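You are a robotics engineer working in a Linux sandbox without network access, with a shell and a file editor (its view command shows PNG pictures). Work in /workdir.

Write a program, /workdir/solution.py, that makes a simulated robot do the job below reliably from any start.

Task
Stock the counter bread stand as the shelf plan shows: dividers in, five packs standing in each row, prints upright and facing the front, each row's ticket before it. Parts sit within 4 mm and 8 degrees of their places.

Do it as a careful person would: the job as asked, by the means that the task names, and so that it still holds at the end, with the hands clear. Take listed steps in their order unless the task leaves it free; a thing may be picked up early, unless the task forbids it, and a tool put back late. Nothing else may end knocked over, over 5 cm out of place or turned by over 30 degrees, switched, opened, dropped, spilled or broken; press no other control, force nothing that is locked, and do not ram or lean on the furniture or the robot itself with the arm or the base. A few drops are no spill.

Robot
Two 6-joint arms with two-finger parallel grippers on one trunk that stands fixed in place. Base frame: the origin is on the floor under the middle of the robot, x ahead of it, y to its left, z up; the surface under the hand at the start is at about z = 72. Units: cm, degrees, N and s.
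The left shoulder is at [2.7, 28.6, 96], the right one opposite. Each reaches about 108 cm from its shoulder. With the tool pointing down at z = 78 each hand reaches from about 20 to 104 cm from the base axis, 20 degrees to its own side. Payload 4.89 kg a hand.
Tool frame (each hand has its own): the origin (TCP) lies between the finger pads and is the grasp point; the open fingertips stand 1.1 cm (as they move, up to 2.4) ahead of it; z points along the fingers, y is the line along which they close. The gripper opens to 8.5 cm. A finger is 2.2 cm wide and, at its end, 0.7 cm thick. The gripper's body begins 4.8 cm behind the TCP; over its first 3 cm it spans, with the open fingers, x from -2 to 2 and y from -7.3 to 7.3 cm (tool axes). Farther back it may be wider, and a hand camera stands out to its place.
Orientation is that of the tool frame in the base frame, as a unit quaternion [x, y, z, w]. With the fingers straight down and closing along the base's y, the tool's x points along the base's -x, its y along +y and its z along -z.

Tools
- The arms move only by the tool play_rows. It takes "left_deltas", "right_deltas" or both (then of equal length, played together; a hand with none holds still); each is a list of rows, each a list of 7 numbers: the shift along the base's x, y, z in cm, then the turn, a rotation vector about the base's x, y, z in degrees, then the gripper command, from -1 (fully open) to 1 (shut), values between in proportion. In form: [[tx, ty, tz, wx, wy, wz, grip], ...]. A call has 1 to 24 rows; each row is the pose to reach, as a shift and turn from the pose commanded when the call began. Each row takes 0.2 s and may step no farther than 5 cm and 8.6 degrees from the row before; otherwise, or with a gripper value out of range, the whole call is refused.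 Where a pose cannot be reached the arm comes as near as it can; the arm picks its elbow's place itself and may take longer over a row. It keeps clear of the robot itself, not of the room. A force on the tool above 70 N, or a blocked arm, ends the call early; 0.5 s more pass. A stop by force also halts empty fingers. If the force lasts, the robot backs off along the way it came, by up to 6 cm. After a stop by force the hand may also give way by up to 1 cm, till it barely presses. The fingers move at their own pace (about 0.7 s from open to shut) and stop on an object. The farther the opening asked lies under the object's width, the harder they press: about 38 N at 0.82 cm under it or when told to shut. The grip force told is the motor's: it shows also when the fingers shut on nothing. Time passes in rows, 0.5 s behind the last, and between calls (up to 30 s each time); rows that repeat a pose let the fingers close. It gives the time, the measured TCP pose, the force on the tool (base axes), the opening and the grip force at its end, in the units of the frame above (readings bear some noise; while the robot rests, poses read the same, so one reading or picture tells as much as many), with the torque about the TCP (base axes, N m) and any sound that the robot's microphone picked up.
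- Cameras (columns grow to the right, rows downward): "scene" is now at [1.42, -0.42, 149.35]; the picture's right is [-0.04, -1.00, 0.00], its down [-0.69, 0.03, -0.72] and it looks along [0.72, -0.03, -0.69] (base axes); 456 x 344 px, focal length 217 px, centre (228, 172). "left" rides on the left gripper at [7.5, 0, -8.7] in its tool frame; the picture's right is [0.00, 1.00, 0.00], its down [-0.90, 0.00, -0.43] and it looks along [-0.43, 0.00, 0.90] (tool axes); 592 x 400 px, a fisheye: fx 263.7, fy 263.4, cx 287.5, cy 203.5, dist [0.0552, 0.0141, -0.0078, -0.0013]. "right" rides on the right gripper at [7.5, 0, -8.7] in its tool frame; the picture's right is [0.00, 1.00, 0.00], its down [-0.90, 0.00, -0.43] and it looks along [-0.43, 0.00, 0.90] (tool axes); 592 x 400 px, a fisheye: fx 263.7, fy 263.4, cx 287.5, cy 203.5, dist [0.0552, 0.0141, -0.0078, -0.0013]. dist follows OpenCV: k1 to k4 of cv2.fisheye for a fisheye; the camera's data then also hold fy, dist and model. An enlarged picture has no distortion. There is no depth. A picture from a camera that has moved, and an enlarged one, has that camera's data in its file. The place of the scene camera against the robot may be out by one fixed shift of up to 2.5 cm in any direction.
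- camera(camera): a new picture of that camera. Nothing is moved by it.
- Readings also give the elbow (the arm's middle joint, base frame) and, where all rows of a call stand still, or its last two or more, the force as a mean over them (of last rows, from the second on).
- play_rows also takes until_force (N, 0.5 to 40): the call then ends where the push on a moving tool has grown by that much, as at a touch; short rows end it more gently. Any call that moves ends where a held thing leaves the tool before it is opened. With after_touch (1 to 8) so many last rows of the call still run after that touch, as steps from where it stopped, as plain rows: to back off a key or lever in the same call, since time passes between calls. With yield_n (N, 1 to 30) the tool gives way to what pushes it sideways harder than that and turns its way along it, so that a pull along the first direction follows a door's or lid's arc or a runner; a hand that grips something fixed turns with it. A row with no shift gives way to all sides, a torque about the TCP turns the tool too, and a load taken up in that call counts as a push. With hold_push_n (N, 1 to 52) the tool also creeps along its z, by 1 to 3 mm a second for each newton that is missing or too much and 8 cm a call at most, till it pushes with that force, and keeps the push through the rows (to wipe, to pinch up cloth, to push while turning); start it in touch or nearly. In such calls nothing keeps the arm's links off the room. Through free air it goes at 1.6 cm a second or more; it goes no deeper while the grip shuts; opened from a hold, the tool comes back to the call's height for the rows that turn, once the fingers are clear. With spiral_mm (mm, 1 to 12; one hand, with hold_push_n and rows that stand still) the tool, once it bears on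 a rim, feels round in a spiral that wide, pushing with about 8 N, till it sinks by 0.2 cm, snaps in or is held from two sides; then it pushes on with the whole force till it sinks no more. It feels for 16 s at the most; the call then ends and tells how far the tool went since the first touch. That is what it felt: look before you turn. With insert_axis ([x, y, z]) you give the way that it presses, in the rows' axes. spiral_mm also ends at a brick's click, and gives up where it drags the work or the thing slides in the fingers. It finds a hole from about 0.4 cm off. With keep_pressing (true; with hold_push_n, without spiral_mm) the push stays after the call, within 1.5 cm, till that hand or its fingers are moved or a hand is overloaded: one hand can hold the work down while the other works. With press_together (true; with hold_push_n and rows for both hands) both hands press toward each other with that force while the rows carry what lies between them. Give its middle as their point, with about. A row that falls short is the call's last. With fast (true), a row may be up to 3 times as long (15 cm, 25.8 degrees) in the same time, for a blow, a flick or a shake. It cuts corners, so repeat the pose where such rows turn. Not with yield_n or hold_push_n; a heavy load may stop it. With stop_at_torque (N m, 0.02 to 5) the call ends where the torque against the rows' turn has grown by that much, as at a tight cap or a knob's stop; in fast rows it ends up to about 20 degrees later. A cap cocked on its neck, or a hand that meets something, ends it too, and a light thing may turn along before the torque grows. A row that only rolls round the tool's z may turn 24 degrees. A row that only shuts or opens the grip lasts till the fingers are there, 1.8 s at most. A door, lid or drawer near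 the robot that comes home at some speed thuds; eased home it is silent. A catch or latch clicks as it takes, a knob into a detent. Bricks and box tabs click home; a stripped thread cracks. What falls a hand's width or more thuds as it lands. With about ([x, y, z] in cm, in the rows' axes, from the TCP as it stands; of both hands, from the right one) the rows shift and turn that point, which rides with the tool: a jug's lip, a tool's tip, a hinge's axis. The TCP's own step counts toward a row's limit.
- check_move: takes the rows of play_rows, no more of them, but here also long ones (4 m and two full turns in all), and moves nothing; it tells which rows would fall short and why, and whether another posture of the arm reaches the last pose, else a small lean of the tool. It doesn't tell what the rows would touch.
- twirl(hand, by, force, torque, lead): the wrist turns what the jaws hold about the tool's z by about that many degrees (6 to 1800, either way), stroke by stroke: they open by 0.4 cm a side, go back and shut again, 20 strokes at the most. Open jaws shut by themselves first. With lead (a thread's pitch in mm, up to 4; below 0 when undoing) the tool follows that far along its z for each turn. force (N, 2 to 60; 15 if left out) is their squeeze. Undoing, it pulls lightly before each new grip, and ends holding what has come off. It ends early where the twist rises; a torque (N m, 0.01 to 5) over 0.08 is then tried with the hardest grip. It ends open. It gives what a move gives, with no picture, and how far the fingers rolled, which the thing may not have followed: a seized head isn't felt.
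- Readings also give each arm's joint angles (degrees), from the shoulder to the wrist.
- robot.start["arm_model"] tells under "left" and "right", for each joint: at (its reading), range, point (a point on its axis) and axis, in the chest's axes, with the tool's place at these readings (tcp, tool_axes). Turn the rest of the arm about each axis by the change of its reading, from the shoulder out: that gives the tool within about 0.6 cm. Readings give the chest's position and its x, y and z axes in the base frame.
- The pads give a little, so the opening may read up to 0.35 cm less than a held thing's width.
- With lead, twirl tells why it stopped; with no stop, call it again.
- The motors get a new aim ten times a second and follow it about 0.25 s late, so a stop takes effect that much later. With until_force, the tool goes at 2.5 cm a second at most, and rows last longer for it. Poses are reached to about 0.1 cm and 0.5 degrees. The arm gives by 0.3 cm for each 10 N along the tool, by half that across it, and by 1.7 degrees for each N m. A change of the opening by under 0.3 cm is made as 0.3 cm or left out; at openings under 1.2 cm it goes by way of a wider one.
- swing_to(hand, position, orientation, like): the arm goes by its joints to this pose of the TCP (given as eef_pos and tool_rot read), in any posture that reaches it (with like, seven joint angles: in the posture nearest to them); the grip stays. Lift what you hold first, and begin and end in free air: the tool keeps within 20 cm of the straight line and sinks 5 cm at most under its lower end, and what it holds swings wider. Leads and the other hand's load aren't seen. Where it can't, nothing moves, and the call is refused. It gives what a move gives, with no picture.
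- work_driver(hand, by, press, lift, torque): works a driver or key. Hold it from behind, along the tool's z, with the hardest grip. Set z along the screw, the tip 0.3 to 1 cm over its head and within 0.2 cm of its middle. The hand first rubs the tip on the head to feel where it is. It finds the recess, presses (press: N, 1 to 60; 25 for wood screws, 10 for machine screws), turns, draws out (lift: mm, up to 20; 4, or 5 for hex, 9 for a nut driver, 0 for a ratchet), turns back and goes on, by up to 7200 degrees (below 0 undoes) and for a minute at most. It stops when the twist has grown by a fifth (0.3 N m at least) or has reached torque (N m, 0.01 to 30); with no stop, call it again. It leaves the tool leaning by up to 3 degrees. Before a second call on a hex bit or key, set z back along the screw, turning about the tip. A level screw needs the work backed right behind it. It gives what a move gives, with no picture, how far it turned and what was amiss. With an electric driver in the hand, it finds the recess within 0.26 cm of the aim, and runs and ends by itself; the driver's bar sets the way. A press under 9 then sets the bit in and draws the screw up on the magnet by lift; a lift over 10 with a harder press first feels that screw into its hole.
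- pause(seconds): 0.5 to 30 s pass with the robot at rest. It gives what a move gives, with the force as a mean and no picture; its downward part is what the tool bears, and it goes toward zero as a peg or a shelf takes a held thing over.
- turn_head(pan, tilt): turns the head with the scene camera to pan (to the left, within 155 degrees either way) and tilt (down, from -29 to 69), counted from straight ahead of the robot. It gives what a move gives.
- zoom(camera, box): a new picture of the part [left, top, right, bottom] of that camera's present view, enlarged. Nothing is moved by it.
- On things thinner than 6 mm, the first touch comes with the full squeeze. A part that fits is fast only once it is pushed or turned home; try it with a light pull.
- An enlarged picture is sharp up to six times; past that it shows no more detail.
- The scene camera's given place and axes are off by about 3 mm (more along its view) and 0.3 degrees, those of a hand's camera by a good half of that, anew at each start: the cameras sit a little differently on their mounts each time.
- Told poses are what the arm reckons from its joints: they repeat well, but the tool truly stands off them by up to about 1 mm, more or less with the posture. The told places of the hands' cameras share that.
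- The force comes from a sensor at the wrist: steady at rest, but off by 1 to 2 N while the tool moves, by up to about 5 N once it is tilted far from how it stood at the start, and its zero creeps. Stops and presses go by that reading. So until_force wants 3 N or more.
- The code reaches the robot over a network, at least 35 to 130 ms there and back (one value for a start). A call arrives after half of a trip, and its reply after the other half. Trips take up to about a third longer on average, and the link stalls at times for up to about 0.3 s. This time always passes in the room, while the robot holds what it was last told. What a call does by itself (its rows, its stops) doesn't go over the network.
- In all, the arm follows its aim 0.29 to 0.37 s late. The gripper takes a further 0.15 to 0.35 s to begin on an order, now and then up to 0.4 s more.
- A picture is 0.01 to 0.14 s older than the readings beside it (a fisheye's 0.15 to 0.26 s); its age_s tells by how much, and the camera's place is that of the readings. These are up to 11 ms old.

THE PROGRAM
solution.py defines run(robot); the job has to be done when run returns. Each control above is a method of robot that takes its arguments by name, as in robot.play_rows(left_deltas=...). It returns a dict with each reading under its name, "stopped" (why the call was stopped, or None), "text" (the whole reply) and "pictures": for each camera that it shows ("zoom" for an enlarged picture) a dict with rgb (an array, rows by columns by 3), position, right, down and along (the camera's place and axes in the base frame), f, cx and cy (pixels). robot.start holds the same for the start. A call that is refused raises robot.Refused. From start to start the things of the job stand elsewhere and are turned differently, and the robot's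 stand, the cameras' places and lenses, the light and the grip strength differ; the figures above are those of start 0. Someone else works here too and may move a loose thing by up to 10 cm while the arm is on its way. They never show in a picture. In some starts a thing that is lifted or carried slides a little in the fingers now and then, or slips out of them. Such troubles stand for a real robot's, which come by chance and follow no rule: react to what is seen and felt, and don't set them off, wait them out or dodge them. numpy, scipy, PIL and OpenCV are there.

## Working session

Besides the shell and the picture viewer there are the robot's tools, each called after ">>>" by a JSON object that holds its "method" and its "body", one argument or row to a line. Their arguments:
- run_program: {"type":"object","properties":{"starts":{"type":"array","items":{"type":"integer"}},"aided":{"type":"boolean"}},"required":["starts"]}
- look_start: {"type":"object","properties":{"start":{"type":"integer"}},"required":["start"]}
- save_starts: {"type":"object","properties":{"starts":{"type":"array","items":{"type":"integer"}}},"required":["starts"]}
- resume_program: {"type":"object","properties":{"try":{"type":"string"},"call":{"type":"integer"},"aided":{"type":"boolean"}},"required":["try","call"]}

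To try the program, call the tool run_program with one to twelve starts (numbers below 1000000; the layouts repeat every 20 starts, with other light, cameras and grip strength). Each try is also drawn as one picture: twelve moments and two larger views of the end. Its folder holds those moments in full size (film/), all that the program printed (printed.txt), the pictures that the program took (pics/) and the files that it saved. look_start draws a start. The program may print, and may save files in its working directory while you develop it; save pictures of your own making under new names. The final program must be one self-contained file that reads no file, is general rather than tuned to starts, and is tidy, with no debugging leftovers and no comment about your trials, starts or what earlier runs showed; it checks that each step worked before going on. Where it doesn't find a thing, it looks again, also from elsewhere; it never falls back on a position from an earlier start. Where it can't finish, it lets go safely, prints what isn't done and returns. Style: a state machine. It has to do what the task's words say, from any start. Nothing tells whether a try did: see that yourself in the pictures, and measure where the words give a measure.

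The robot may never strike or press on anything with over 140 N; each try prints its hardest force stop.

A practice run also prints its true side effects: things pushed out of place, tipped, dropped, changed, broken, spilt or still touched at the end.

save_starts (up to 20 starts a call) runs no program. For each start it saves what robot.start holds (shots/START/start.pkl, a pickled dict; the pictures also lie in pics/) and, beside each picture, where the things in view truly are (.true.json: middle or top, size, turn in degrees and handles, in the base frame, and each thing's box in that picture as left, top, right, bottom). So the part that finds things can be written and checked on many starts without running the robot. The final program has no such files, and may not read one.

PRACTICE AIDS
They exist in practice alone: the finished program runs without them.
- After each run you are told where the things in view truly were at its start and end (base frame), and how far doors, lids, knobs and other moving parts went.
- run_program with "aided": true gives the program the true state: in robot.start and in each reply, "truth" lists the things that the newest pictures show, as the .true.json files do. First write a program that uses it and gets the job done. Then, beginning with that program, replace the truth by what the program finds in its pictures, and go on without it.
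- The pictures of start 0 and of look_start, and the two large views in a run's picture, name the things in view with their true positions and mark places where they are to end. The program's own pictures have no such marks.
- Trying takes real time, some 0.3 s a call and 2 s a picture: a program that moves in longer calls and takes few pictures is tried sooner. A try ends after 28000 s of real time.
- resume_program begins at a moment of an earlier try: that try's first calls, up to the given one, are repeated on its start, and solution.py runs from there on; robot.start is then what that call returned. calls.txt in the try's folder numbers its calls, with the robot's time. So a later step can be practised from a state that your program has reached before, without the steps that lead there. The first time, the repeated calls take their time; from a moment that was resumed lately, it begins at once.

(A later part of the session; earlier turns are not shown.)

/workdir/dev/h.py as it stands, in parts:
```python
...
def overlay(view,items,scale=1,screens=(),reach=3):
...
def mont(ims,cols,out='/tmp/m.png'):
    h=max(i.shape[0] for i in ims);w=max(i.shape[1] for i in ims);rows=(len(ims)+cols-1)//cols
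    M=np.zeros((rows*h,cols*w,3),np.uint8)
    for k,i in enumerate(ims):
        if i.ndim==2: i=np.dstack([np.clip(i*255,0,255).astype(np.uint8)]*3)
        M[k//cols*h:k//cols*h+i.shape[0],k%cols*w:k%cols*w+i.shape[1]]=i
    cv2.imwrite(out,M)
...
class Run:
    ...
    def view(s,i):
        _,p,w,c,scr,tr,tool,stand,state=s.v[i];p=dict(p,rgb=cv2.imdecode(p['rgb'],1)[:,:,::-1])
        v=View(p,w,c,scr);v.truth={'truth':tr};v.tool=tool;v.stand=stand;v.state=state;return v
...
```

```bash
cd /workdir/dev; grep -n 'call' /workdir/runs/039_start80/res.txt | grep -E 'call (6[0-9]|7[0-9]|8[0-9]|9[0-9]) ' | head -3; awk '/call 60 /{p=1} /call 222 /{p=0} p' /workdir/runs/039_start80/res.txt | grep -v -E '^ +(view|stand)|^(enter|carry|align|real)' | cut -c1-130 | head -120
```

```text
53:approach divider 1 call 60 t 122.6
55:aim divider 1 call 61 t 126.4
58:grasp divider 1 call 62 t 126.4
approach divider 1 call 60 t 122.6
   leg right 0 0.39 0.0 0 1
aim divider 1 call 61 t 126.4
   part divider 1.0 at [  8.93 -45.04   3.3 ] roll,lean [ 0. -0.] yaw 21.1 
grasp divider 1 call 62 t 126.4
   seize 0.0 0.29 23.6 [-0.2 -0.2  0. ]
   part divider 0.65 at [ 2.    0.03 14.41] roll,lean [0.1 0. ] yaw 0.2 
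perch divider 1 call 70 t 146.6
   STOP call 72 stopped in row 5 (right hand): the force on the tool changed ([77.72, -11.89, 80.3], [-0.1, -0.9, 1.5]) 
   STOP call 73 stopped in row 3 (right hand): the force on the tool changed ([77.72, -11.88, 80.31], [0.0, -0.6, -0.4]) 
   sag 0.66 [ 0.  -0.6 -0.4] 
   sides -0.03 0
feel_wall divider 1 call 76 t 159.1
   STOP call 78 stopped in row 13 (right hand): the force on the tool change ([77.78, -11.85, 82.62], [-0.6, 0.1, 0.1]) 
   STOP call 79 stopped in row 4 (right hand): the force on the tool changed ([77.77, -11.89, 82.62], [-0.4, 0.7, 0.1]) 
   STOP call 80 stopped in row 4 (right hand): the force on the tool changed ([77.78, -11.88, 82.62], [-0.5, 0.2, -0.1]) 
   STOP call 81 stopped in row 4 (right hand): the force on the tool changed ([77.77, -11.92, 82.63], [-0.7, 0.3, -0.2]) 
   wall -0.15 [-0.7  0.3 -0.2]
insert divider 1 call 81 t 168.4
   STOP call 82 stopped in row 7 (right hand): the force on the tool changed ([77.74, -11.9, 82.35], [-0.3, 0.4, 0.8]) 
   in [-0.31  0.02  3.77] [-0.3  0.4  0.8] 
back_out divider 1 call 82 t 170.5
   part divider 0.58 at [ 1.78 -0.   14.5 ] roll,lean [ 0.1 -0.3] yaw 0.2 
perch divider 1 call 87 t 179.5
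   STOP call 88 stopped in row 14 (right hand): the force on the tool change ([77.7, -11.82, 84.23], [-0.8, 0.3, 1.2]) 
   STOP call 89 stopped in row 3 (right hand): the force on the tool changed ([77.7, -11.84, 84.23], [-0.2, -0.1, 0.9]) 
   STOP call 90 stopped in row 3 (right hand): the force on the tool changed ([77.7, -11.84, 84.23], [-0.4, -0.3, 1.2]) 
   sag 4.58 [-0.4 -0.3  1.2] 
back_out divider 1 call 90 t 185.3
   part divider 0.45 at [ 1.95  0.06 14.38] roll,lean [0.3 0.2] yaw 0.5 
perch divider 1 call 95 t 193.8
   STOP call 96 stopped in row 14 (right hand): the force on the tool change ([77.67, -11.92, 84.2], [0.2, 0.6, 1.1]) 
   STOP call 97 stopped in row 3 (right hand): the force on the tool changed ([77.72, -11.92, 84.21], [0.5, -0.1, 0.2]) 
   STOP call 98 stopped in row 3 (right hand): the force on the tool changed ([77.71, -11.91, 84.2], [-0.2, -0.1, 0.4]) 
   sag 4.55 [-0.2 -0.1  0.4] 
back_out divider 1 call 98 t 199.5
   part divider 0.47 at [ 1.95  0.   14.38] roll,lean [0.3 0. ] yaw -0.9 
perch divider 1 call 103 t 208.2
   STOP call 104 stopped in row 13 (right hand): the force on the tool change ([77.71, -11.71, 84.46], [0.1, -0.5, 0.9]) 
   STOP call 105 stopped in row 3 (right hand): the force on the tool changed ([77.7, -11.7, 84.45], [-0.1, -0.6, 1.0]) 
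   STOP call 106 stopped in row 2 (right hand): the force on the tool changed ([77.77, -11.69, 84.47], [0.4, -0.4, 0.7]) 
   sag 4.82 [ 0.4 -0.4  0.7] 
back_out divider 1 call 106 t 213.8
   part divider 0.46 at [ 1.95  0.11 14.44] roll,lean [-0.1  0.2] yaw 0.7 
perch divider 1 call 111 t 222.4
   STOP call 112 stopped in row 13 (right hand): the force on the tool change ([77.72, -12.08, 84.43], [-0.2, -0.2, 0.9]) 
   STOP call 113 stopped in row 3 (right hand): the force on the tool changed ([77.72, -11.99, 84.44], [-0.6, -0.4, 0.8]) 
   STOP call 114 stopped in row 3 (right hand): the force on the tool changed ([77.71, -11.99, 84.43], [-0.5, -0.4, 0.6]) 
   sag 4.78 [-0.5 -0.4  0.6] 
back_out divider 1 call 114 t 228.1
   part divider 0.46 at [ 1.9  -0.07 14.38] roll,lean [0.4 0.3] yaw -0.8 
perch divider 1 call 119 t 236.6
   STOP call 120 stopped in row 14 (right hand): the force on the tool change ([77.73, -11.85, 84.18], [0.6, -0.3, 0.8]) 
   STOP call 121 stopped in row 3 (right hand): the force on the tool changed ([77.72, -11.86, 84.18], [-0.2, -0.6, 1.1]) 
   STOP call 122 stopped in row 3 (right hand): the force on the tool changed ([77.71, -11.86, 84.18], [-0.1, -0.5, 0.3]) 
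   sag 4.53 [-0.1 -0.5  0.3] 
back_out divider 1 call 122 t 242.4
   part divider 0.49 at [ 1.9   0.05 14.43] roll,lean [0.5 0.1] yaw -0.2 
perch divider 1 call 127 t 250.9
   STOP call 128 stopped in row 14 (right hand): the force on the tool change ([77.76, -11.79, 84.19], [0.1, -0.6, 0.6]) 
   STOP call 129 stopped in row 3 (right hand): the force on the tool changed ([77.75, -11.79, 84.19], [0.2, -0.5, 0.5]) 
   STOP call 130 stopped in row 3 (right hand): the force on the tool changed ([77.74, -11.79, 84.19], [-0.3, -0.5, 0.5]) 
   sag 4.54 [-0.3 -0.5  0.5] 
back_out divider 1 call 130 t 256.7
   part divider 0.46 at [ 1.92  0.11 14.36] roll,lean [0.1 0. ] yaw 0.3 
perch divider 1 call 135 t 265.4
   STOP call 136 stopped in row 14 (right hand): the force on the tool change ([77.74, -11.94, 84.16], [0.1, -0.2, 0.9]) 
   STOP call 137 stopped in row 3 (right hand): the force on the tool changed ([77.73, -11.96, 84.17], [-0.5, -0.2, 0.6]) 
   STOP call 138 stopped in row 3 (right hand): the force on the tool changed ([77.73, -11.98, 84.16], [-0.4, -0.6, 0.6]) 
   sag 4.51 [-0.4 -0.6  0.6] 
back_out divider 1 call 138 t 271.1
   part divider 0.46 at [ 1.91 -0.04 14.49] roll,lean [ 0.1 -0.1] yaw -0.4 
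perch divider 1 call 143 t 279.8
   STOP call 144 stopped in row 13 (right hand): the force on the tool change ([77.76, -11.69, 84.42], [-0.6, -0.4, 1.1]) 
   STOP call 145 stopped in row 3 (right hand): the force on the tool changed ([77.75, -11.69, 84.42], [-0.3, -0.4, 1.3]) 
   STOP call 146 stopped in row 3 (right hand): the force on the tool changed ([77.74, -11.68, 84.42], [-0.7, -0.5, 1.4]) 
   sag 4.77 [-0.7 -0.5  1.4] 
back_out divider 1 call 146 t 285.4
   part divider 0.41 at [ 1.92  0.11 14.37] roll,lean [0.1 0.1] yaw 0.9 
perch divider 1 call 151 t 293.9
   STOP call 152 stopped in row 13 (right hand): the force on the tool change ([77.7, -12.06, 84.41], [-0.3, -0.5, 1.0]) 
   STOP call 153 stopped in row 3 (right hand): the force on the tool changed ([77.7, -12.06, 84.41], [0.3, -0.5, 0.9]) 
   STOP call 154 stopped in row 3 (right hand): the force on the tool changed ([77.69, -12.06, 84.41], [0.3, -0.4, 0.1]) 
   sag 4.76 [ 0.3 -0.4  0.1] 
back_out divider 1 call 154 t 299.6
   part divider 0.47 at [ 1.88 -0.12 14.37] roll,lean [-0.3 -0. ] yaw -0.7 
perch divider 1 call 159 t 308.3
   STOP call 160 stopped in row 14 (right hand): the force on the tool change ([77.81, -11.91, 84.16], [0.0, -0.1, 1.0]) 
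   STOP call 161 stopped in row 3 (right hand): the force on the tool changed ([77.8, -11.91, 84.16], [0.0, 0.0, 0.5]) 
   STOP call 162 stopped in row 3 (right hand): the force on the tool changed ([77.8, -11.91, 84.16], [-0.2, -0.2, 0.6]) 
   sag 4.51 [-0.2 -0.2  0.6] 
back_out divider 1 call 162 t 314.1
   part divider 0.49 at [ 1.87  0.05 14.36] roll,lean [0.3 0. ] yaw 0.2 
perch divider 1 call 167 t 322.6
   STOP call 168 stopped in row 14 (right hand): the force on the tool change ([77.79, -11.82, 84.14], [-0.8, -0.5, 1.1]) 
   STOP call 169 stopped in row 3 (right hand): the force on the tool changed ([77.78, -11.82, 84.14], [-0.7, -0.6, 0.8]) 
   STOP call 170 stopped in row 3 (right hand): the force on the tool changed ([77.77, -11.82, 84.14], [-0.8, -0.6, 1.1]) 
   sag 4.49 [-0.8 -0.6  1.1] 
back_out divider 1 call 170 t 328.5
   part divider 0.47 at [ 1.94  0.01 14.37] roll,lean [-0.2 -0.1] yaw 0.4 
perch divider 1 call 175 t 337.2
   STOP call 176 stopped in row 15 (right hand): the force on the tool change ([77.71, -11.96, 84.11], [-0.3, 0.1, 0.6]) 
   STOP call 177 stopped in row 3 (right hand): the force on the tool changed ([77.7, -11.94, 84.11], [0.2, -0.2, 0.5]) 
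   STOP call 178 stopped in row 3 (right hand): the force on the tool changed ([77.69, -11.98, 84.11], [0.1, 0.4, -0.1]) 
   sag 4.46 [ 0.1  0.4 -0.1] 
back_out divider 1 call 178 t 343.1
   part divider 0.49 at [ 1.86  0.   14.36] roll,lean [ 0.  -0.3] yaw -0.5 
perch divider 1 call 183 t 351.8
   STOP call 184 stopped in row 14 (right hand): the force on the tool change ([77.72, -11.69, 84.36], [-0.3, 0.0, 1.2]) 
   STOP call 185 stopped in row 3 (right hand): the force on the tool changed ([77.71, -11.69, 84.36], [-0.1, 0.0, 0.4]) 
   STOP call 186 stopped in row 3 (right hand): the force on the tool changed ([77.7, -11.68, 84.36], [-0.1, -0.2, 1.0]) 
   sag 4.71 [-0.1 -0.2  1. ] 
back_out divider 1 call 186 t 357.6
   part divider 0.49 at [ 1.9   0.09 14.43] roll,lean [-0.1  0.1] yaw 0.7 
perch divider 1 call 191 t 366.1
   STOP call 192 stopped in row 13 (right hand): the force on the tool change ([77.65, -12.01, 84.34], [-0.3, -0.3, 0.3]) 
   STOP call 193 stopped in row 3 (right hand): the force on the tool changed ([77.7, -12.02, 84.35], [0.0, -0.3, 0.3]) 
   STOP call 194 stopped in row 3 (right hand): the force on the tool changed ([77.69, -12.08, 84.38], [-0.1, -0.2, 0.1]) 
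   sag 4.73 [-0.1 -0.2  0.1] 
back_out divider 1 call 194 t 371.7
```

```bash
cd /workdir/dev; awk '/call 676 /{p=1} /call 705 /{p=0} p' /workdir/runs/039_start80/res.txt | cut -c1-170; sed -n 676,690p /workdir/runs/039_start80/calls.txt | cut -c1-260; cat z_log.py
```

```text
approach pink ticket 19 call 676 t 1508.6
   leg right 4 2.3 0.0 0 1
aim pink ticket 19 call 677 t 1514.1
   view 117
   part pink ticket 1.0 at [ 27.91 -27.22   2.99] roll,lean [ 0.  -0.1] yaw -28.2 
grasp pink ticket 19 call 678 t 1514.1
   seize 0.0 0.4 24.9 [ 0.5  2.1 -1.2]
carry pink ticket 19 call 682 t 1525.3
align pink ticket 19 call 684 t 1531.2
   view 118
   stand 0.95 (array([76.86, -5.41, 71.99]), np.float64(-4.7))
   part pink ticket 0.92 at [-12.22  -7.18  14.16] roll,lean [-0.3 -0.2] yaw 0.5 
enter pink ticket 19 call 685 t 1531.2
   STOP call 686 stopped in row 11 (right hand): the held thing left the tool ([63.55, -18.15, 80.44], [0.9, 1.9, -0.8]) 
back_out pink ticket 19 call 686 t 1533.9
lost pink ticket 19 call 686 t 1533.9
trace pink ticket 19 call 686 t 1533.9
   view 119
   view 120
   view 121
   part pink ticket 12.24 at [-12.47 -12.59   3.12] roll,lean [ -0.2 176.5] yaw -178.5 
judge pink ticket 19 call 692 t 1545.4
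approach pink ticket 19 call 692 t 1545.4
drag pink ticket 19 call 692 t 1545.4
   STOP call 696 stopped in row 4 (right hand): the force on the tool changed ([63.92, -17.94, 79.51], [-0.2, 0.0, 0.0]) 
   STOP call 697 stopped in row 4 (right hand): the force on the tool changed ([63.92, -17.94, 79.52], [0.1, 0.0, 0.1]) 
   drag 19.25 36.33 [-1.35  2.68] 2.02
   dragged [-0.1 -2.5  4. ] [-1.3   2.69  2.1 ]
trace pink ticket 19 call 699 t 1570.4
   view 122
   view 123
   view 124
   part pink ticket 11.63 at [-12.4  -12.5    2.98] roll,lean [ -0. 177.] yaw -179.4 
676 1508.7 s zoom
677 1514.1 s play_rows
678 1514.2 s zoom
679 1516.0 s play_rows
680 1521.6 s play_rows
681 1523.9 s play_rows
682 1525.3 s play_rows
683 1527.1 s play_rows
684 1531.2 s play_rows
685 1531.3 s zoom
686 1533.9 s play_rows
687 1536.9 s play_rows
688 1537.0 s zoom
689 1541.2 s play_rows
690 1541.2 s zoom


# ======== DEV LOGGER
import pickle,time,traceback
_EV=[];_OUT=[None];_J=[None];_TR=[None]
np.set_printoptions(suppress=True,precision=2,linewidth=200)
_N={'divider':'divider','green pack':'soft roll pack','blue pack':'milk roll pack','pink pack':'bean roll pack','green ticket':'soft roll ticket','blue ticket':'milk roll ticket','pink ticket':'bean roll ticket'}
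def _truth(name):
    o=[]
    for t in _TR[0] or []:
        if name in t['name']:
            P=shift(*t['centre'])@turn(z=t['yaw']+90)
            if 'stand' in t['name']: P[2,3]=72
            o.append((P,t))
    return o
def _w(*a):
    if _OUT[0] is None: _OUT[0]=open('res.txt','w')
    print(*[round(float(x),2) if isinstance(x,(float,np.floating)) else x for x in a],file=_OUT[0],flush=True)
def note(tag,*a):
    _EV.append(('note',tag,a))
    if tag=='stand':
        T=_truth('stand');P=a[1];_w('   stand',a[0],untwist(inverse(T[0][0])@P)[[0,1,2,5]] if T else (P[:3,3],round(heading(P),1)))
    elif tag=='part':
        P=a[2];T=sorted(_truth(_N[a[0]]),key=lambda t:apart(t[0],P)[0]);S=_J[0].counter.stand;r=untwist(inverse(levelled(P))@P)[3:5]
        e=''
        if T and apart(T[0][0],P)[0]<3: e='err %s dyaw %.1f truetilt %s'%(levelled(P)[:3,:3].T@(P-T[0][0])[:3,3],(heading(P)-heading(T[0][0])+90)%180-90,T[0][1]['tilt'])
        _w('   part',a[0],float(a[1]),'at',(inverse(S)@P)[:3,3],'roll,lean',r.round(1),'yaw %.1f'%heading(inverse(S)@P),e)
    elif tag in('in','sag'): _w('  ',tag,*a,_near())
    else: _w('  ',tag,*a)
def _near():
    J=_J[0];T=sorted(_truth(_N[J.part.name]),key=lambda t:apart(t[0],J.hand.pose)[0]);S=_truth('stand')
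    if not T or not S: return ''
    S=shift(*S[0][0][:3,3])@turn(z=heading(J.counter.stand));P,t=T[0]
    return 'TRUE %s y%d t%d h%s'%((inverse(S)@P)[:3,3],heading(inverse(S)@P),t['tilt'],t['foot_top_z'])
class _Proxy:
    def __init__(s,r): s.r=r;s.start=r.start;s.Refused=r.Refused;s.n=0;_TR[0]=r.start.get('truth')
    def __getattr__(s,name):
        def f(**k):
            r=getattr(s.r,name)(**k);s.n+=1
            if r.get('truth'): _TR[0]=r['truth']
            _EV.append(('call',s.n,name,{a:b for a,b in r.items() if a not in('pictures','text')},[a for a in k]))
            if r.get('stopped'): _w('   STOP call',s.n,r['stopped'][:60],*[(r[h+'_eef_pos'],r[h+'_wrist_force']) for h in('left','right') if h+'_deltas' in k],_near() if 'left the tool' in r['stopped'] else '')
            if 'thud' in r['text']: _w('   THUD call',s.n)
            return r
        return f
_vi=View.__init__
def _view(s,picture,white,correction,screens=()):
    _vi(s,picture,white,correction,screens)
    if not np.isscalar(white):
        _EV.append(('view',dict(picture,rgb=cv2.imencode('.jpg',picture['rgb'][:,:,::-1],[1,96,cv2.IMWRITE_JPEG_SAMPLING_FACTOR,cv2.IMWRITE_JPEG_SAMPLING_FACTOR_444])[1]),white,correction,list(screens),_TR[0],_J[0].hand.pose,_J[0].counter.stand,_J[0].state))
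        _w('   view',sum(e[0]=='view' for e in _EV)-1)
def run(robot):
    View.__init__=_view
    p=_Proxy(robot);job=_J[0]=Job(p);t0=time.time();job.state=''
    import inspect
    src=inspect.getsource(Job) if False else None
    names=[n for n in vars(Job) if not n.startswith('_')];names=names[names.index('prepare'):]
    def wrap(n,f):
        def g(*a):
            job.state=n
            _w(n,job.part.name if job.todo else '',len(job.counter.placed),'call',p.n,'t',job.link.readings.get('time_s'),*a);_EV.append(('state',n));return f(*a)
        g.__name__=n;return g
    for n in names: setattr(job,n,wrap(n,getattr(job,n)))
    try: job.run()
    except Exception: _w(traceback.format_exc());print('CRASH')
    finally:
        try:
            if job.counter.stand is not None:
                v=job.scene.look(apply(job.counter.stand,[(x,y,z) for x in(-15,14) for y in(-20,20) for z in(0,10)]))
                cv2.imwrite('end.png',np.clip(v.colour[:,:,::-1]*200,0,255).astype(np.uint8))
                if _TR[0]:
                    S=_truth('stand')[0][0]
                    for n in _N.values(): _w('END',n,*['(%.1f %.1f %.1f y%d t%d)'%(*(inverse(S)@P)[:3,3],heading(inverse(S)@P),t['tilt']) for P,t in _truth(n)])
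        except Exception: _w(traceback.format_exc())
        _w('real',time.time()-t0);pickle.dump(_EV,open('log.pkl','wb'))
```

```bash
cd /workdir/dev; cat v.py; cat h.py | head -50; python v.py 039_start80 0.45 10 14 15 16 119 120
```

```text
exec(open('/workdir/dev/h.py').read())
R=Run(sys.argv[1]);sc=float(sys.argv[2]);ims=[]
for i in map(int,sys.argv[3:]):
    v=R.view(i);it=[]
    for tag,a in R.notes(i):
        if tag=='stand': it.append((STAND,a[1]))
        if tag=='part':
            n=a[0].split();P=Divider() if n[0]=='divider' else {'pack':Pack,'ticket':Ticket}[n[1]](n[0]);it+=[(s,a[2]) for s in P.shapes]
    im=overlay(v,it if not os.environ.get('RAW') else [],sc);cv2.putText(im,f'{i} {v.state}',(5,20),0,.6,(255,0,255),2);ims.append(im)
mont(ims,min(len(ims),int(os.environ.get('C',3))))
# dev harness
import pickle,glob,time,sys,os
for _f in sorted(glob.glob('/workdir/dev/src/*.py')): exec(compile(open(_f).read(),_f,'exec'))
note=lambda *a:None
np.set_printoptions(suppress=True,linewidth=220,precision=2)
ST=(1,3,4,8,10,11)
def wp(picture):
    pixels = cv2.GaussianBlur(picture["rgb"], (0, 0), 2).reshape(-1, 3)
    low, high = np.percentile(pixels.min(1), [75, 95])
    return np.median(pixels[(pixels.min(1) >= low) & (pixels.min(1) <= high)], axis=0)
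def load(s): return pickle.load(open(f'/workdir/runs/009_start{s}/log.pkl','rb'))
def truth(p,name):
    o=[]
    for t in p['truth']:
        if name in t['name']:
            P=shift(*t['centre'])@turn(z=t['yaw']+90)
            if 'stand' in t['name']: P[2,3]=72
            if 'pack' in t['name']: P=P@turn(y=90-t['tilt'])
            o.append(P)
    return o
def overlay(view,items,scale=1,screens=(),reach=3):
    im=np.clip(view.colour*200,0,255).astype(np.uint8)[:,:,::-1].copy()
    im=cv2.resize(im,None,fx=scale,fy=scale,interpolation=cv2.INTER_CUBIC)
    Q=lambda q:tuple(np.round(16*((q+.5)*scale-.5)).astype(int).tolist())
    for shape,pose in items:
        a,b=shape.contour(apply(inverse(pose),view.eye))
        for u,v in zip(view.project(apply(pose,a)),view.project(apply(pose,b))): cv2.line(im,Q(u),Q(v),(0,0,255),1,cv2.LINE_AA,4)
        for e in Outline(shape,pose,view,reach,screens).edges: cv2.circle(im,Q(e),14,(0,255,255),-1,cv2.LINE_AA,4)
    return im
def mont(ims,cols,out='/tmp/m.png'):
    h=max(i.shape[0] for i in ims);w=max(i.shape[1] for i in ims);rows=(len(ims)+cols-1)//cols
    M=np.zeros((rows*h,cols*w,3),np.uint8)
    for k,i in enumerate(ims):
        if i.ndim==2: i=np.dstack([np.clip(i*255,0,255).astype(np.uint8)]*3)
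        M[k//cols*h:k//cols*h+i.shape[0],k%cols*w:k%cols*w+i.shape[1]]=i
    cv2.imwrite(out,M)
def err(P,T): return untwist(inverse(levelled(T))@P@inverse(T)@levelled(T))
def old(run):
    L=pickle.load(open(f'/workdir/runs/{run}/log.pkl','rb'))
    for p in L:
        if 'tcp' in p:
            T=shift(*p['tcp']);T[:3,:3]=Rotation.from_quat(p['q']).as_matrix();p['tool']=T
    return L
def resid(v,items,k=10,screens=(),reach=5):
    im=overlay(v,[])
    for sh,P in items:
        o=Outline(sh,P,v,reach,screens)
        for e,n,r in zip(o.edges,o.normals,o.misses(P)): cv2.line(im,tuple(e.round().astype(int).tolist()),tuple((e-k*r*n).round().astype(int).tolist()),(0,0,255) if r<0 else (0,255,0))
    return im
PADSCR=[(turn(z=a),(-3,4.85,-2.3),(3,9,0.85)) for a in (0,180)]
```

View /tmp/m.png

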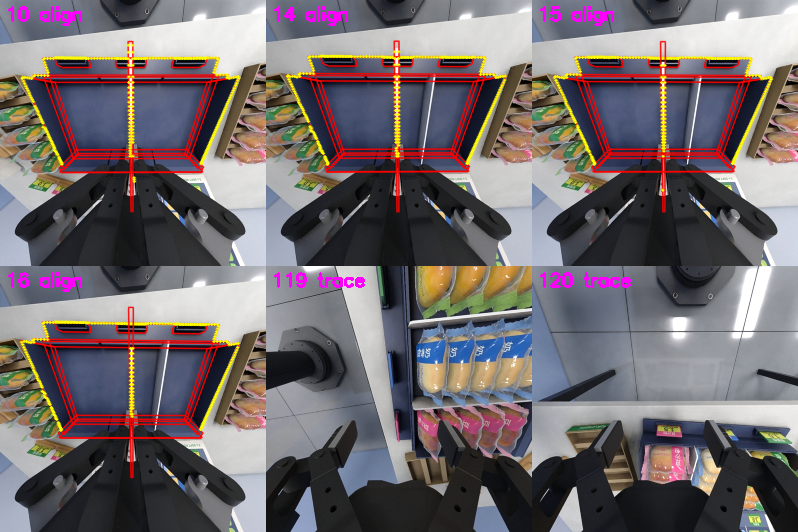

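```bash
cd /workdir/dev; ls /workdir/runs/039_start80/film | head -20; cat > t80.py <<'E'
exec(open('/workdir/dev/h.py').read())
R=Run('039_start80');ims=[]
for i in (10,14,15,16,17,25):
    v=R.view(i);im=overlay(v,[],1.6);h,w=im.shape[:2];im=im[int(h*.1):int(h*.85),int(w*.38):int(w*.62)].copy();cv2.putText(im,str(i),(5,20),0,.6,(255,0,255),2);ims.append(im)
f=sorted(glob.glob('/workdir/runs/039_start80/film/*'))
print(f[1:3]);a=cv2.imread(f[1]);print(a.shape)
mont(ims,6)
M=cv2.imread('/tmp/m.png');a=[cv2.imread(x) for x in f[1:3]];a=np.hstack([cv2.resize(x,None,fx=M.shape[1]/2/x.shape[1],fy=M.shape[1]/2/x.shape[1]) for x in a])
mont([M,a],1)
E
python t80.py
```

```text
00_0s.png
01_43s.png
02_103s.png
03_170s.png
04_269s.png
05_414s.png
06_647s.png
07_807s.png
08_994s.png
09_1229s.png
10_1598s.png
11_1832s.png
['/workdir/runs/039_start80/film/01_43s.png', '/workdir/runs/039_start80/film/02_103s.png']
(400, 640, 3)
```

View /tmp/m.png

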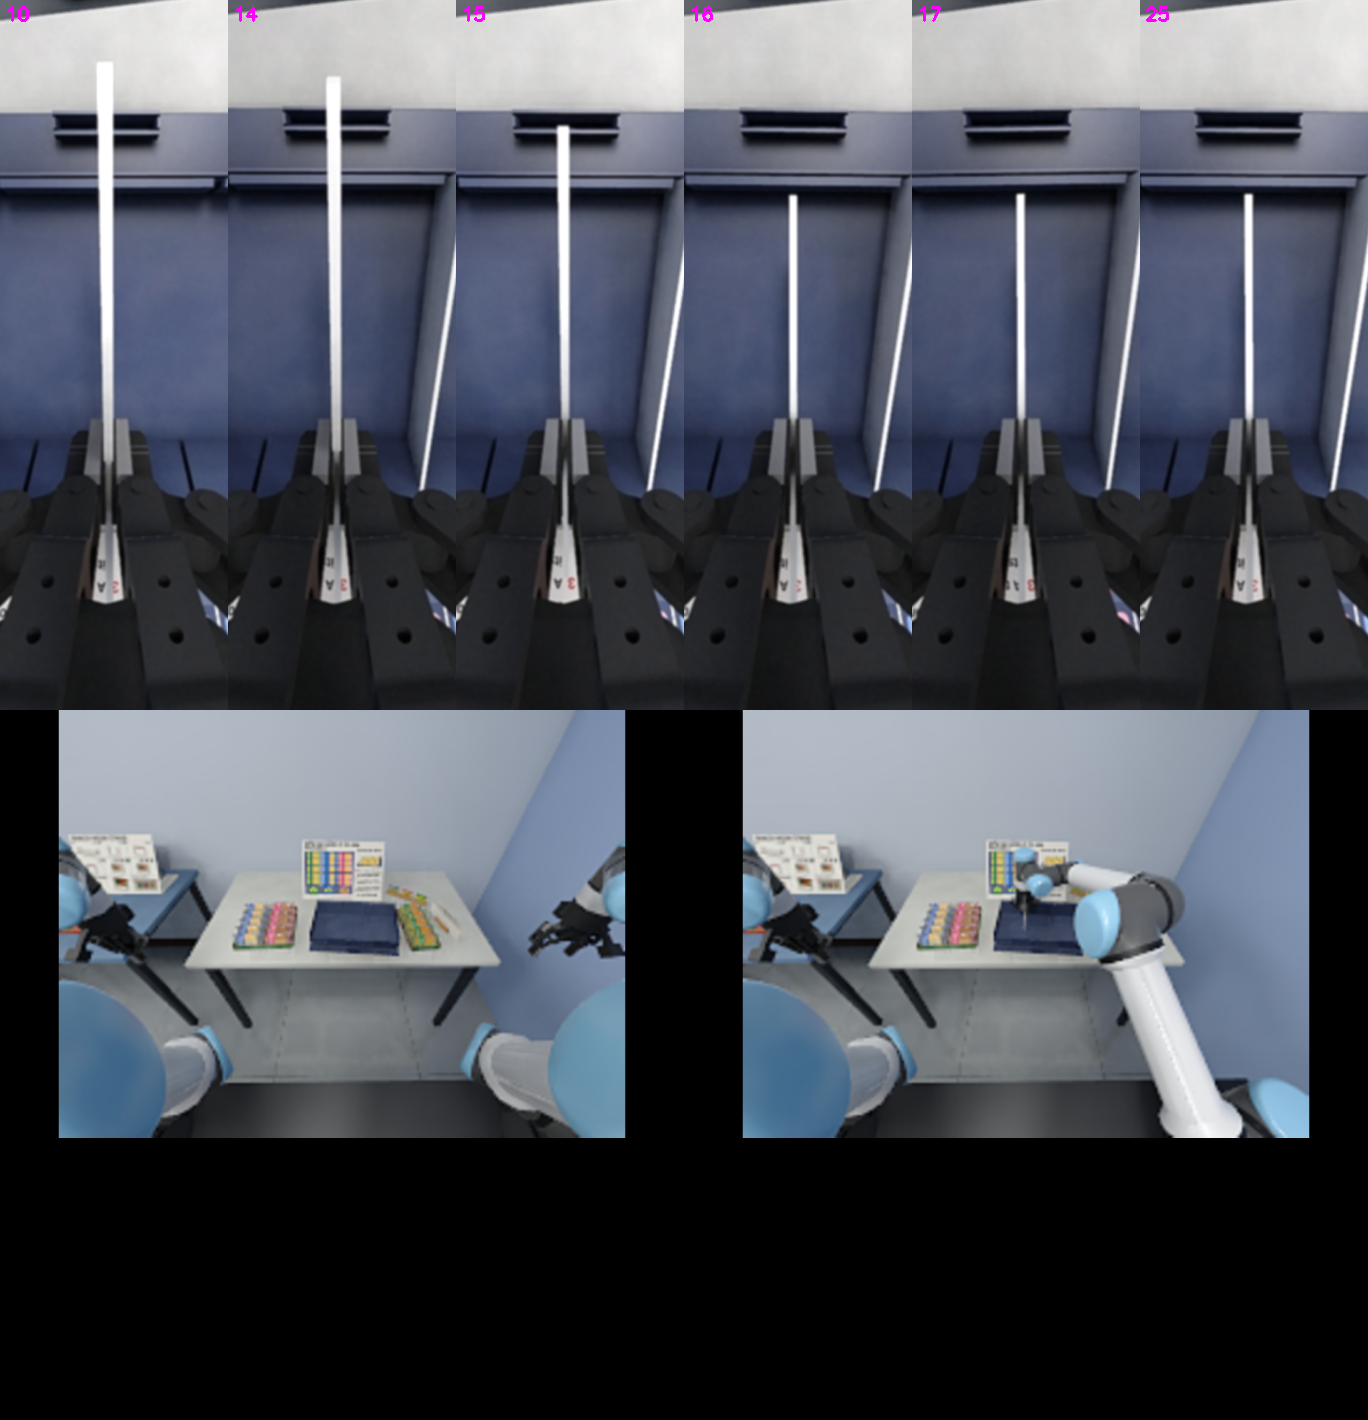

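```bash
cd /workdir/dev; cat src/c_vision.py; sed -n 50,90p h.py
```

```text
# ---------------------------------------------------------------- finding shapes in pictures

class View:
    """An undistorted picture, its camera's pose, and the boxes (pose, low, high) that hide things in it."""

    def __init__(self, picture, white, correction, screens=()):
        self.pose = frame(picture["right"], picture["along"], picture["position"]) @ correction
        self.focal, self.centre = picture["f"], np.array([picture["cx"], picture["cy"]]) - 0.5
        self.colour = blurred(picture["rgb"] / white, 0.8)
        self.size = np.array(self.colour.shape[1::-1])
        self.screens = list(screens)
        self.tints, self.masks = {}, {}

    @property
    def eye(self):
        return self.pose[:3, 3]

    def project(self, points):
        local = (np.asarray(points) - self.eye) @ self.pose[:3, :3]
        return self.focal * local[..., :2] / np.maximum(local[..., 2:], 1.0) + self.centre

    def project_each(self, poses, points):
        """The pixels of a thing's points, in one row for each of its poses."""
        local = (inverse(self.pose)[:3] @ poses).astype(np.float32)
        points = local[..., :3] @ points.T.astype(np.float32) + local[..., 3:]
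        return self.focal * (points[:, :2] / points[:, 2:]).transpose(0, 2, 1) + self.centre

    def directions_from(self, poses):
        """The way to the camera in the axes of each pose."""
        return np.einsum("nij,ni->nj", poses[:, :3, :3], unit(self.eye - poses[:, :3, 3]))

    def onto(self, pixels, height):
        """Where the rays through the pixels meet a level plane."""
        rays = (np.asarray(pixels) - self.centre) / self.focal @ self.pose[:3, :2].T + self.pose[:3, 2]
        return self.eye + rays * (height - self.eye[2]) / np.minimum(rays[..., 2:], -1e-3)

    def shows(self, points, screens=()):
        pixels = self.project(points)
        shown = np.all((pixels > 3) & (pixels < self.size - 4), axis=1) & ((points - self.eye) @ self.pose[:3, 2] > 1)
        for pose, low, high in [*self.screens, *screens]:
            eye = apply(inverse(pose), self.eye)
            shares = (np.array([low, high]) - eye)[:, None] / (apply(inverse(pose), points) - eye + 1e-9)
            entry, leave = shares.min(0).max(1), shares.max(0).min(1)
            shown &= (entry > np.minimum(leave, 1)) | (leave < 0)
        return shown

    def unhidden(self):
        """A picture that is white where no screen hides the counter."""
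        grid = np.stack(np.meshgrid(*(np.arange(2, size, 4) for size in self.size)), axis=-1)
        shown = self.shows(self.onto(grid, TABLE_Z + 3).reshape(-1, 3)).reshape(grid.shape[:2])
        return cv2.resize(shown.astype(np.float32), self.size.tolist())

    def tint(self, paint):
        if paint not in self.tints:
            self.tints[paint] = tint(paint, self.colour)
        return self.tints[paint]

    def mask(self, paint):
        if paint not in self.masks:
            self.masks[paint] = np.clip(5 * self.tint(paint) - 2.5, 0, 1)
        return self.masks[paint]

    def painted(self, paint, points):
        """The share of the points that look painted."""
        return float(sample(self.mask(paint), self.project(points)[None]).mean())

    def draw(self, shape, pose):
        """The shape as a small black and white picture, and the pixel at its top left."""
        pixels = np.clip(self.project(apply(pose, shape.starts)), -self.size, 2 * self.size)
        corner = np.clip(pixels.min(0), 0, self.size).astype(int) - 6
        canvas = np.zeros((np.clip(pixels.max(0), 0, self.size).astype(int) + 7 - corner)[::-1], np.uint8)
        for index in np.flatnonzero(shape.facing(apply(inverse(pose), self.eye))):
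            cv2.fillConvexPoly(canvas, (16 * (pixels[shape.owners == index] - corner)).astype(np.int32), 1, shift=4)
        return canvas, corner

    def cover(self, things):
        """Which pixels lie on or next to the things, each a shape and its pose."""
        canvas = np.zeros(self.size[::-1], np.uint8)
        for drawn, corner in itertools.starmap(self.draw, things):
            canvas |= cv2.warpAffine(drawn, np.column_stack([np.eye(2), corner]), self.size.tolist())
        return cv2.dilate(canvas, np.ones((15, 15))) > 0

    def spots(self, paint, height, cell):
        """Places on the counter, one to a cell of that size, where the paint shows at that height."""
        points = self.onto(np.argwhere(self.mask(paint)[::2, ::2] > 0.5)[:, ::-1] * 2, height)
        points = points[on_counter(points)]
        points = points[self.shows(points)]
        _, cells, counts = np.unique(np.round(points[:, :2] / cell), axis=0, return_inverse=True, return_counts=True)
        return [points[cells.ravel() == index].mean(0) for index in np.argsort(-counts) if counts[index] >= 5]


def on_counter(points):
    return (np.abs(points[..., 0] - 80) < 42) & (np.abs(points[..., 1]) < 80)


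def blurred(image, blur):
    return cv2.GaussianBlur(image.astype(np.float32), (0, 0), blur)


def ramp(values, none, full):
    return np.clip((values - none) / (full - none), 0, 1)


def sample(image, pixels):
    return cv2.remap(image, pixels.astype(np.float32), None, cv2.INTER_LINEAR, borderMode=cv2.BORDER_REPLICATE)


class Outline:
    """Points on a shape's visible outline, each paired with the nearest edge of its paint in a view."""

    def __init__(self, shape, pose, view, reach, screens=()):
        starts, ends = shape.contour(apply(inverse(pose), view.eye))
        runs = view.project(apply(pose, ends)) - view.project(apply(pose, starts))
        counts = np.clip(np.round(np.linalg.norm(runs, axis=1) / 4), shape.points, 60).astype(int)
        edge = np.repeat(np.arange(len(counts)), counts)
        shares = (np.arange(len(edge)) - (np.cumsum(counts) - counts)[edge] + 0.5) / counts[edge]
        points = starts[edge] + shares[:, None] * (ends - starts)[edge]
        normals = unit(runs[edge, ::-1] * [-1, 1])
        pixels = view.project(apply(pose, points))
        canvas, corner = view.draw(shape, pose)
        beside = np.clip(np.round(pixels + 2.2 * normals - corner), 0, np.array(canvas.shape[::-1]) - 1).astype(int)
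        kept = view.shows(apply(pose, points), screens) & (canvas[beside[:, 1], beside[:, 0]] == 0)
        self.view, self.count = view, int(kept.sum())
        points, pixels, normals = points[kept], pixels[kept], normals[kept]
        offsets = self.edge_offsets(shape.paint, pixels, normals, reach) if self.count else np.zeros(0)
        found = np.isfinite(offsets)
        self.points, self.normals = points[found], normals[found]
        self.edges = pixels[found] + offsets[found, None] * self.normals

    def edge_offsets(self, paint, pixels, normals, reach):
        """How far out the paint ends at each pixel, or NaN."""
        steps = np.arange(-reach - 2, reach + 3)
        lines = pixels[:, None] + steps[:, None] * normals[:, None]
        colour, painted = sample(self.view.colour, lines), sample(self.view.tint(paint), lines)
        contrast = np.linalg.norm(colour[:, 2:] - colour[:, :-2], axis=2)
        drop = painted[:, :-4] - painted[:, 4:]
        before, peak, after = contrast[:, :-2], contrast[:, 1:-1], contrast[:, 2:]
        merit = np.where((drop > 0.3) & (peak >= before) & (peak > after) & (peak > 0.03),
                         drop * np.sqrt(peak) / (1 + (steps[2:-2] / reach) ** 2), 0)
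        best = np.arange(len(merit)), merit.argmax(1)
        between = 0.5 * (before - after)[best] / np.minimum((before - 2 * peak + after)[best], -1e-6)
        return np.where(merit[best] > 0, steps[2:-2][best[1]] + between, np.nan)

    def misses(self, pose):
        return np.sum((self.view.project(apply(pose, self.points)) - self.edges) * self.normals, axis=1)


Fit = collections.namedtuple("Fit", "pose share")


def fit(shapes, views, guess, spread, screens=(), reaches=(12, 8, 5, 3), hinge=0.0):
    """Lays a shape's outline on the edges in the views, and tells what share of it was found.

    spread says how far the guess may be off along and about its levelled axes, which lie at the hinge's height."""
    pivot = levelled(guess @ shift(z=hinge))
    rest, spread, offset = inverse(pivot) @ guess, np.maximum(spread, 1e-3), np.zeros(6)

    def misses(vector):
        return np.concatenate([outline.misses(pivot @ twist(vector) @ rest) for outline in outlines])

    for reach in reaches:
        outlines = [Outline(shape, pivot @ twist(offset) @ rest, view, reach, screens)
                    for shape in shapes for view in views]
        for _ in range(3):
            miss = misses(offset)
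            slopes = np.column_stack([(misses(offset + 0.01 * axis) - miss) / 0.01 for axis in np.eye(6)])
            weighted = slopes.T / ((reach / 3) ** 2 + miss ** 2) / 4
            offset -= np.linalg.solve(weighted @ slopes + np.diag(spread ** -2), weighted @ miss + offset / spread ** 2)
    found = np.sum(1 / (1 + (1.5 * misses(offset) / reaches[-1]) ** 4))
    return Fit(pivot @ twist(offset) @ rest, found / (sum(outline.count for outline in outlines) + 3))


def slide(shape, view, guess, radius):
    """Shifts a guess sideways, by up to the radius, to where the shape best covers its paint."""
    drawn, corner = view.draw(shape, guess)
    if drawn.sum() < 12:
        return Fit(guess, 0.0)
    rim = cv2.dilate(drawn, np.ones((9, 9), np.uint8)) - drawn
    stencil = (drawn / drawn.sum() - 0.7 * rim / max(rim.sum(), 1)).astype(np.float32)
    middle = apply(guess, shape.middles.mean(0))
    reach = int(radius * view.focal / np.linalg.norm(middle - view.eye)) + 1
    area = cv2.warpAffine(view.mask(shape.paint), np.column_stack([np.eye(2), reach - corner]),
                          (drawn.shape[1] + 2 * reach, drawn.shape[0] + 2 * reach), flags=cv2.INTER_NEAREST)
    _, cover, _, where = cv2.minMaxLoc(cv2.matchTemplate(area, stencil, cv2.TM_CCORR))
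    moved = view.onto(view.project(middle) + where - reach, middle[2])
    return Fit(shift(*(moved - middle)) @ guess, cover)


def best_first(fits):
    return sorted(fits, key=lambda found: -found.share)


def search(shapes, view, guesses, radius, spread, tries=12, plausible=lambda pose: True):
    """Fits the shapes from the most promising guesses; the best fit comes first."""
    chosen = []
    for pose, cover in best_first(slide(shapes[0], view, guess, radius) for guess in guesses):
        if cover < 0.25 or len(chosen) == tries:
            break
        if plausible(pose) and not any(near(pose, other, 1.0, 5) for other in chosen):
            chosen.append(pose)
    fits = (fit(shapes, [view], pose, spread) for pose in chosen)
    return best_first(found for found in fits if plausible(found.pose))


def headed_all_ways(spots, posture, step):
    """Guesses that put the origin of a posture at each spot."""
    return [shift(*spot) @ turn(z=angle) @ posture for spot in spots for angle in range(0, 360, step)]


# ---------------------------------------------------------------- finding a part in any posture

class Skin:
    """The paints of a part on all its sides, as shapes."""

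    def __init__(self, *shapes):
        self.shapes = shapes

    def evidence(self, view, known, blur):
        """For each shape, the log odds that a pixel shows its paint and not just anything in the view.

        Pixels that are hidden, or that a known part (skin, pose) accounts for, tell nothing."""
        tones = np.log(view.colour + 0.05) @ np.array([[1, 0, 0], [-1, 1, 1], [0, -1, 0]], np.float32)
        cell = np.array([0.03, 0.03, 0.1])
        cells = tuple(np.clip(tones / cell + 40, 0, 79).astype(int).transpose(2, 0, 1))
        counts = np.zeros((80, 80, 80))
        np.add.at(counts, cells, 1)
        usual = ndimage.gaussian_filter(counts, 1)[cells] / counts.sum() / cell.prod()
        shown, odds = view.unhidden(), []
        for paint in (shape.paint for shape in self.shapes):
            tone, spread = np.array(TONES[paint], np.float32)
            likely = sum(share * np.exp(-0.5 * np.sum(((tones - tone * (faded, faded, 1)) / spread) ** 2, axis=2))
                         for faded, share in ((1, 0.65), (0.7, 0.25), (0.45, 0.1))) / (2.5 * spread).prod()
            taken = view.cover((shape, pose) for skin, pose in known for shape in skin.shapes if shape.paint == paint)
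            odds.append(shown * np.minimum(np.log(0.2 + 0.8 * likely / usual), np.where(taken, 0, 3.5)))
        return [blurred(image, blur) for image in odds]

    def likeness(self, views, evidence, poses):
        """The evidence for each pose, added up over the visible area. Film shows only where it is edge-on."""
        total = np.zeros(len(poses))
        for view, images in zip(views, evidence):
            sight = view.directions_from(poses)
            for shape, image in zip(self.shapes, images):
                seen = sight @ shape.areas.T
                if shape.paint == "film":
                    seen = 0.35 * np.linalg.norm(shape.areas, axis=1) - np.abs(seen)
                total += np.sum(sample(image, view.project_each(poses, shape.middles)) * np.maximum(seen, 0), axis=1)
        return total / len(views)


class BlankSkin(Skin):
    """A white plate. Its outline is all that tells it from the white counter, so each of its sides has to show."""

    def __init__(self, half):
        super().__init__(Shape("white", cuboid(-half, half)))
        corners = half * [(-1, 0, -1), (1, 0, -1), (1, 0, 1), (-1, 0, 1)]
        self.rim = np.linspace(corners, np.roll(corners, -1, 0), 12, axis=1)[:, 1:-1].reshape(-1, 3)
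        self.inside = half * [(x, 0, z) for x in np.linspace(-0.9, 0.9, 8) for z in (-0.55, 0.55)]

    def evidence(self, view, known, blur):
        """How far from white each pixel is, and on sharp edges of white things the way to their inside."""
        level, around = blurred(view.colour.min(2), 0.7), np.ones((7, 7))
        slopes = np.dstack(np.gradient(level)[::-1])
        slope = np.linalg.norm(slopes, axis=2)
        edge = (ramp(cv2.morphologyEx(slope, cv2.MORPH_TOPHAT, around), 0.006, 0.012)
                * ramp(cv2.dilate(level, around), 0.62, 0.87) * slope / (cv2.dilate(slope, around) + 1e-6))
        white = ramp(np.ptp(view.colour, axis=2) / (level + 0.01), 0.24, 0.12) * ramp(level, 0.4, 0.6)
        shown, free = view.unhidden(), ~view.cover((self.shapes[0], pose) for skin, pose in known if skin is self)
        return (blurred(shown * (1 - white * free), blur),
                blurred(unit(slopes) * (shown * edge * free)[..., None] * np.hypot(blur, 1.5) / 2, blur))

    def likeness(self, views, evidence, poses):
        sides = stains = 0
        for view, (stained, edges) in zip(views, evidence):
            pixels = view.project_each(poses, self.rim)
            inward = unit(pixels[:, ::10] - pixels[:, 9::10])[..., ::-1] * [1, -1]
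            facing = np.clip(view.directions_from(poses)[:, 1:2] / 0.4, -1, 1)
            sides += np.sum(sample(edges, pixels).reshape(-1, 4, 10, 2).mean(2) * inward, axis=2) * facing / len(views)
            stains += sample(stained, view.project_each(poses, self.inside)).mean(1) / len(views)
        flat = ramp(poses[:, 2, 3] - TABLE_Z, 1.3, 0.3)
        return 100 * np.prod((np.maximum(sides, 0) + 0.05) ** [0.3, 0.2, 0.3, 0.2], axis=1) - 30 * stains + 3 * flat


def locate(skin, views, guesses, known=()):
    """The pose that the views speak for most, bred from the guesses; it is none of the known ones."""
    def rated(poses):
        places = poses[:, :3, 3]
        free = np.all([np.linalg.norm(places - pose[:3, 3], axis=1) > 3 for _, pose in known], axis=0)
        sunk = np.maximum(TABLE_Z - 0.2 - places[:, 2] - np.min(poses[:, 2, :3] @ surface.T, axis=1), 0)
        return np.where(free, skin.likeness(views, evidence, poses) - 20 * sunk, -100)

    chance, poses = np.random.default_rng(0), np.array(guesses)
    surface = np.concatenate([shape.middles for shape in skin.shapes])
    steps = [0.6] * 3 + [55 / np.linalg.norm(np.cross(surface, axis), axis=1).max() for axis in np.eye(3)]
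    for blur, stride, kept, brood in ((7, 1.0, 500, 12), (4, 0.6, 150, 16), (2.5, 0.3, 30, 30), (1.6, 0.1, 6, 100)):
        evidence = [skin.evidence(view, known, blur) for view in views]
        poses = poses[np.argsort(-rated(poses))]
        _, firsts = np.unique(np.round(poses[:, :3, [1, 3]] / (stride, 3 * stride)), axis=0, return_index=True)
        poses = poses[np.sort(firsts)[:kept]]
        for _ in range(7):
            changes = [np.eye(4), turn(x=180), turn(y=180), turn(z=180),
                       *map(twist, chance.normal(0, stride, (brood - 4, 6)) * steps)]
            offspring = poses[:, None] @ np.array(changes)
            scores = rated(offspring.reshape(-1, 4, 4)).reshape(len(poses), -1)
            poses = offspring[np.arange(len(poses)), scores.argmax(1)]
    return Fit(poses[scores.max(1).argmax()], scores.max())


def woodwork(views, spot):
    """Points in the low cartons and racks round a spot."""
    tops = filled(shift(*spot[:2], TABLE_Z + 2.2), (-13, -13, -0.1), (13, 13, 0.1))
    votes = 0
    for view in views:
        wooden = cv2.morphologyEx(view.tint("wood"), cv2.MORPH_CLOSE, np.ones((9, 9), np.uint8))
        votes += np.where(sample(wooden, view.project(tops)[None])[0] > 0.3, 1, -1) * view.shows(tops)
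    return np.concatenate([tops[votes > 0] - depth * UP for depth in (0, 0.5, 1, 1.5, 2)])


def strewn(spot, radius, count=30000):
    """Poses in all postures round a spot."""
    chance, poses = np.random.default_rng(0), np.tile(np.eye(4), (count, 1, 1))
    poses[:, :3, :3] = Rotation.from_quat(chance.normal(size=(count, 4))).as_matrix()
    poses[:, :2, 3] = spot[:2] + chance.normal(0, radius / 2, (count, 2))
    poses[:, 2, 3] = spot[2] + chance.uniform(-3, 6, count)
    return poses


PADSCR=[(turn(z=a),(-3,4.85,-2.3),(3,9,0.85)) for a in (0,180)]
def padcal(L,idx,side):
    w=wp(L[idx[1]]);comp=dict(L[idx[0]]);comp['rgb']=np.max([L[i]['rgb'] for i in idx],0)
    v=View(comp,w,np.eye(4));m=twist(np.mean([untwist(inverse(L[i]['hands'][side][0])@View(L[i],w,np.eye(4)).pose) for i in idx],0));v.pose=m
    v.screens=[(turn(z=a),(-3,4.85,-5),(3,9,0.85)) for a in (0,180)]+[(np.eye(4),(-1.3,-9,-2.7),(0,9,-2.3))]
    f=fit([OPEN_PADS],[v],np.eye(4),[.2,.2,.2,.2,.2,.2],reaches=(16,8,5,3))
    return w,inverse(m)@inverse(f.pose)@m
def calviews(s):
    L=load(s);C={'left':padcal(L,(6,7,8),'left'),'right':padcal(L,(12,13,14),'right'),'scene':(wp(L[4]),np.eye(4))}
    for p in L: p['view']=View(p,*C[p['cam']],gripper_boxes(*p['hands'][p['cam']]) if p['cam']!='scene' else ())
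    return L
def modelfit(build,x0,sig,obs,rounds=4,reaches=(8,5,3)):
    """obs: (view, guess, spread, screens)"""
    x=np.array(x0,float);n=len(x)
    for rd in range(rounds):
        sh=build(x);D=[build(x+0.01*e) for e in np.eye(n)]
        A=np.diag(1/np.array(sig)**2);b=(x-x0)/np.array(sig)**2;out=[];rms=[]
        for v,G,sp,scr in obs:
            f=fit(sh,[v],G,sp,scr,reaches);out.append(f);J=[];R=[];piv=levelled(G);rest=inverse(piv)@G;off=untwist(inverse(piv)@f.pose@inverse(rest))
            for k,s in enumerate(sh):
                o=Outline(s,f.pose,v,4,scr)
                if not len(o.points): continue
                d=s.ends-s.starts;t=np.clip(((o.points[:,None]-s.starts)*d).sum(2)/((d*d).sum(1)+1e-12),0,1)
                e=np.linalg.norm(s.starts+t[...,None]*d-o.points[:,None],axis=2).argmin(1);t=t[np.arange(len(e)),e][:,None]
                r=o.misses(f.pose);cols=[(o.misses(piv@twist(off+0.01*a)@rest)-r)/.01 for a in np.eye(6)]
                for dd in D:
                    o.points=dd[k].starts[e]*(1-t)+dd[k].ends[e]*t;cols.append((o.misses(f.pose)-r)/.01)
                J.append(np.column_stack(cols));R.append(r)
            if not J: continue
            J=np.vstack(J);R=np.concatenate(R);W=J.T/(1+R**2)/4;H=W@J;g=W@R;sp=np.maximum(sp,1e-3)
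            H[:6,:6]+=np.diag(sp**-2.);g[:6]+=off/sp**2;K=H[6:,:6]@np.linalg.inv(H[:6,:6])
            A+=H[6:,6:]-K@H[:6,6:];b+=g[6:]-K@g[:6];rms.append(np.median(abs(R)))
        x-=np.linalg.solve(A,b);print(rd,x,'med',np.mean(rms).round(2),'share',np.mean([f.share for f in out]).round(2))
    print('sd',np.sqrt(np.diag(np.linalg.inv(A))))
    return x,out
def scenecal(L):
    T=truth(L[6],'stand')[0];S=fit([STAND,SLOTS],[L[i]['view'] for i in (6,7,8,12,13,14)],T,[.5,.5,0,0,0,1]).pose
    V=[L[i]['view'] for i in range(1,6)]
    f=fit([STAND],V,slide(STAND,V[0],S,4).pose,[1.5,1.5,1.5,0,0,.3],reaches=(16,10,5,3))
    for i in range(6): L[i]['view'].pose=S@inverse(f.pose)@L[i]['view'].pose
    return S,f
```

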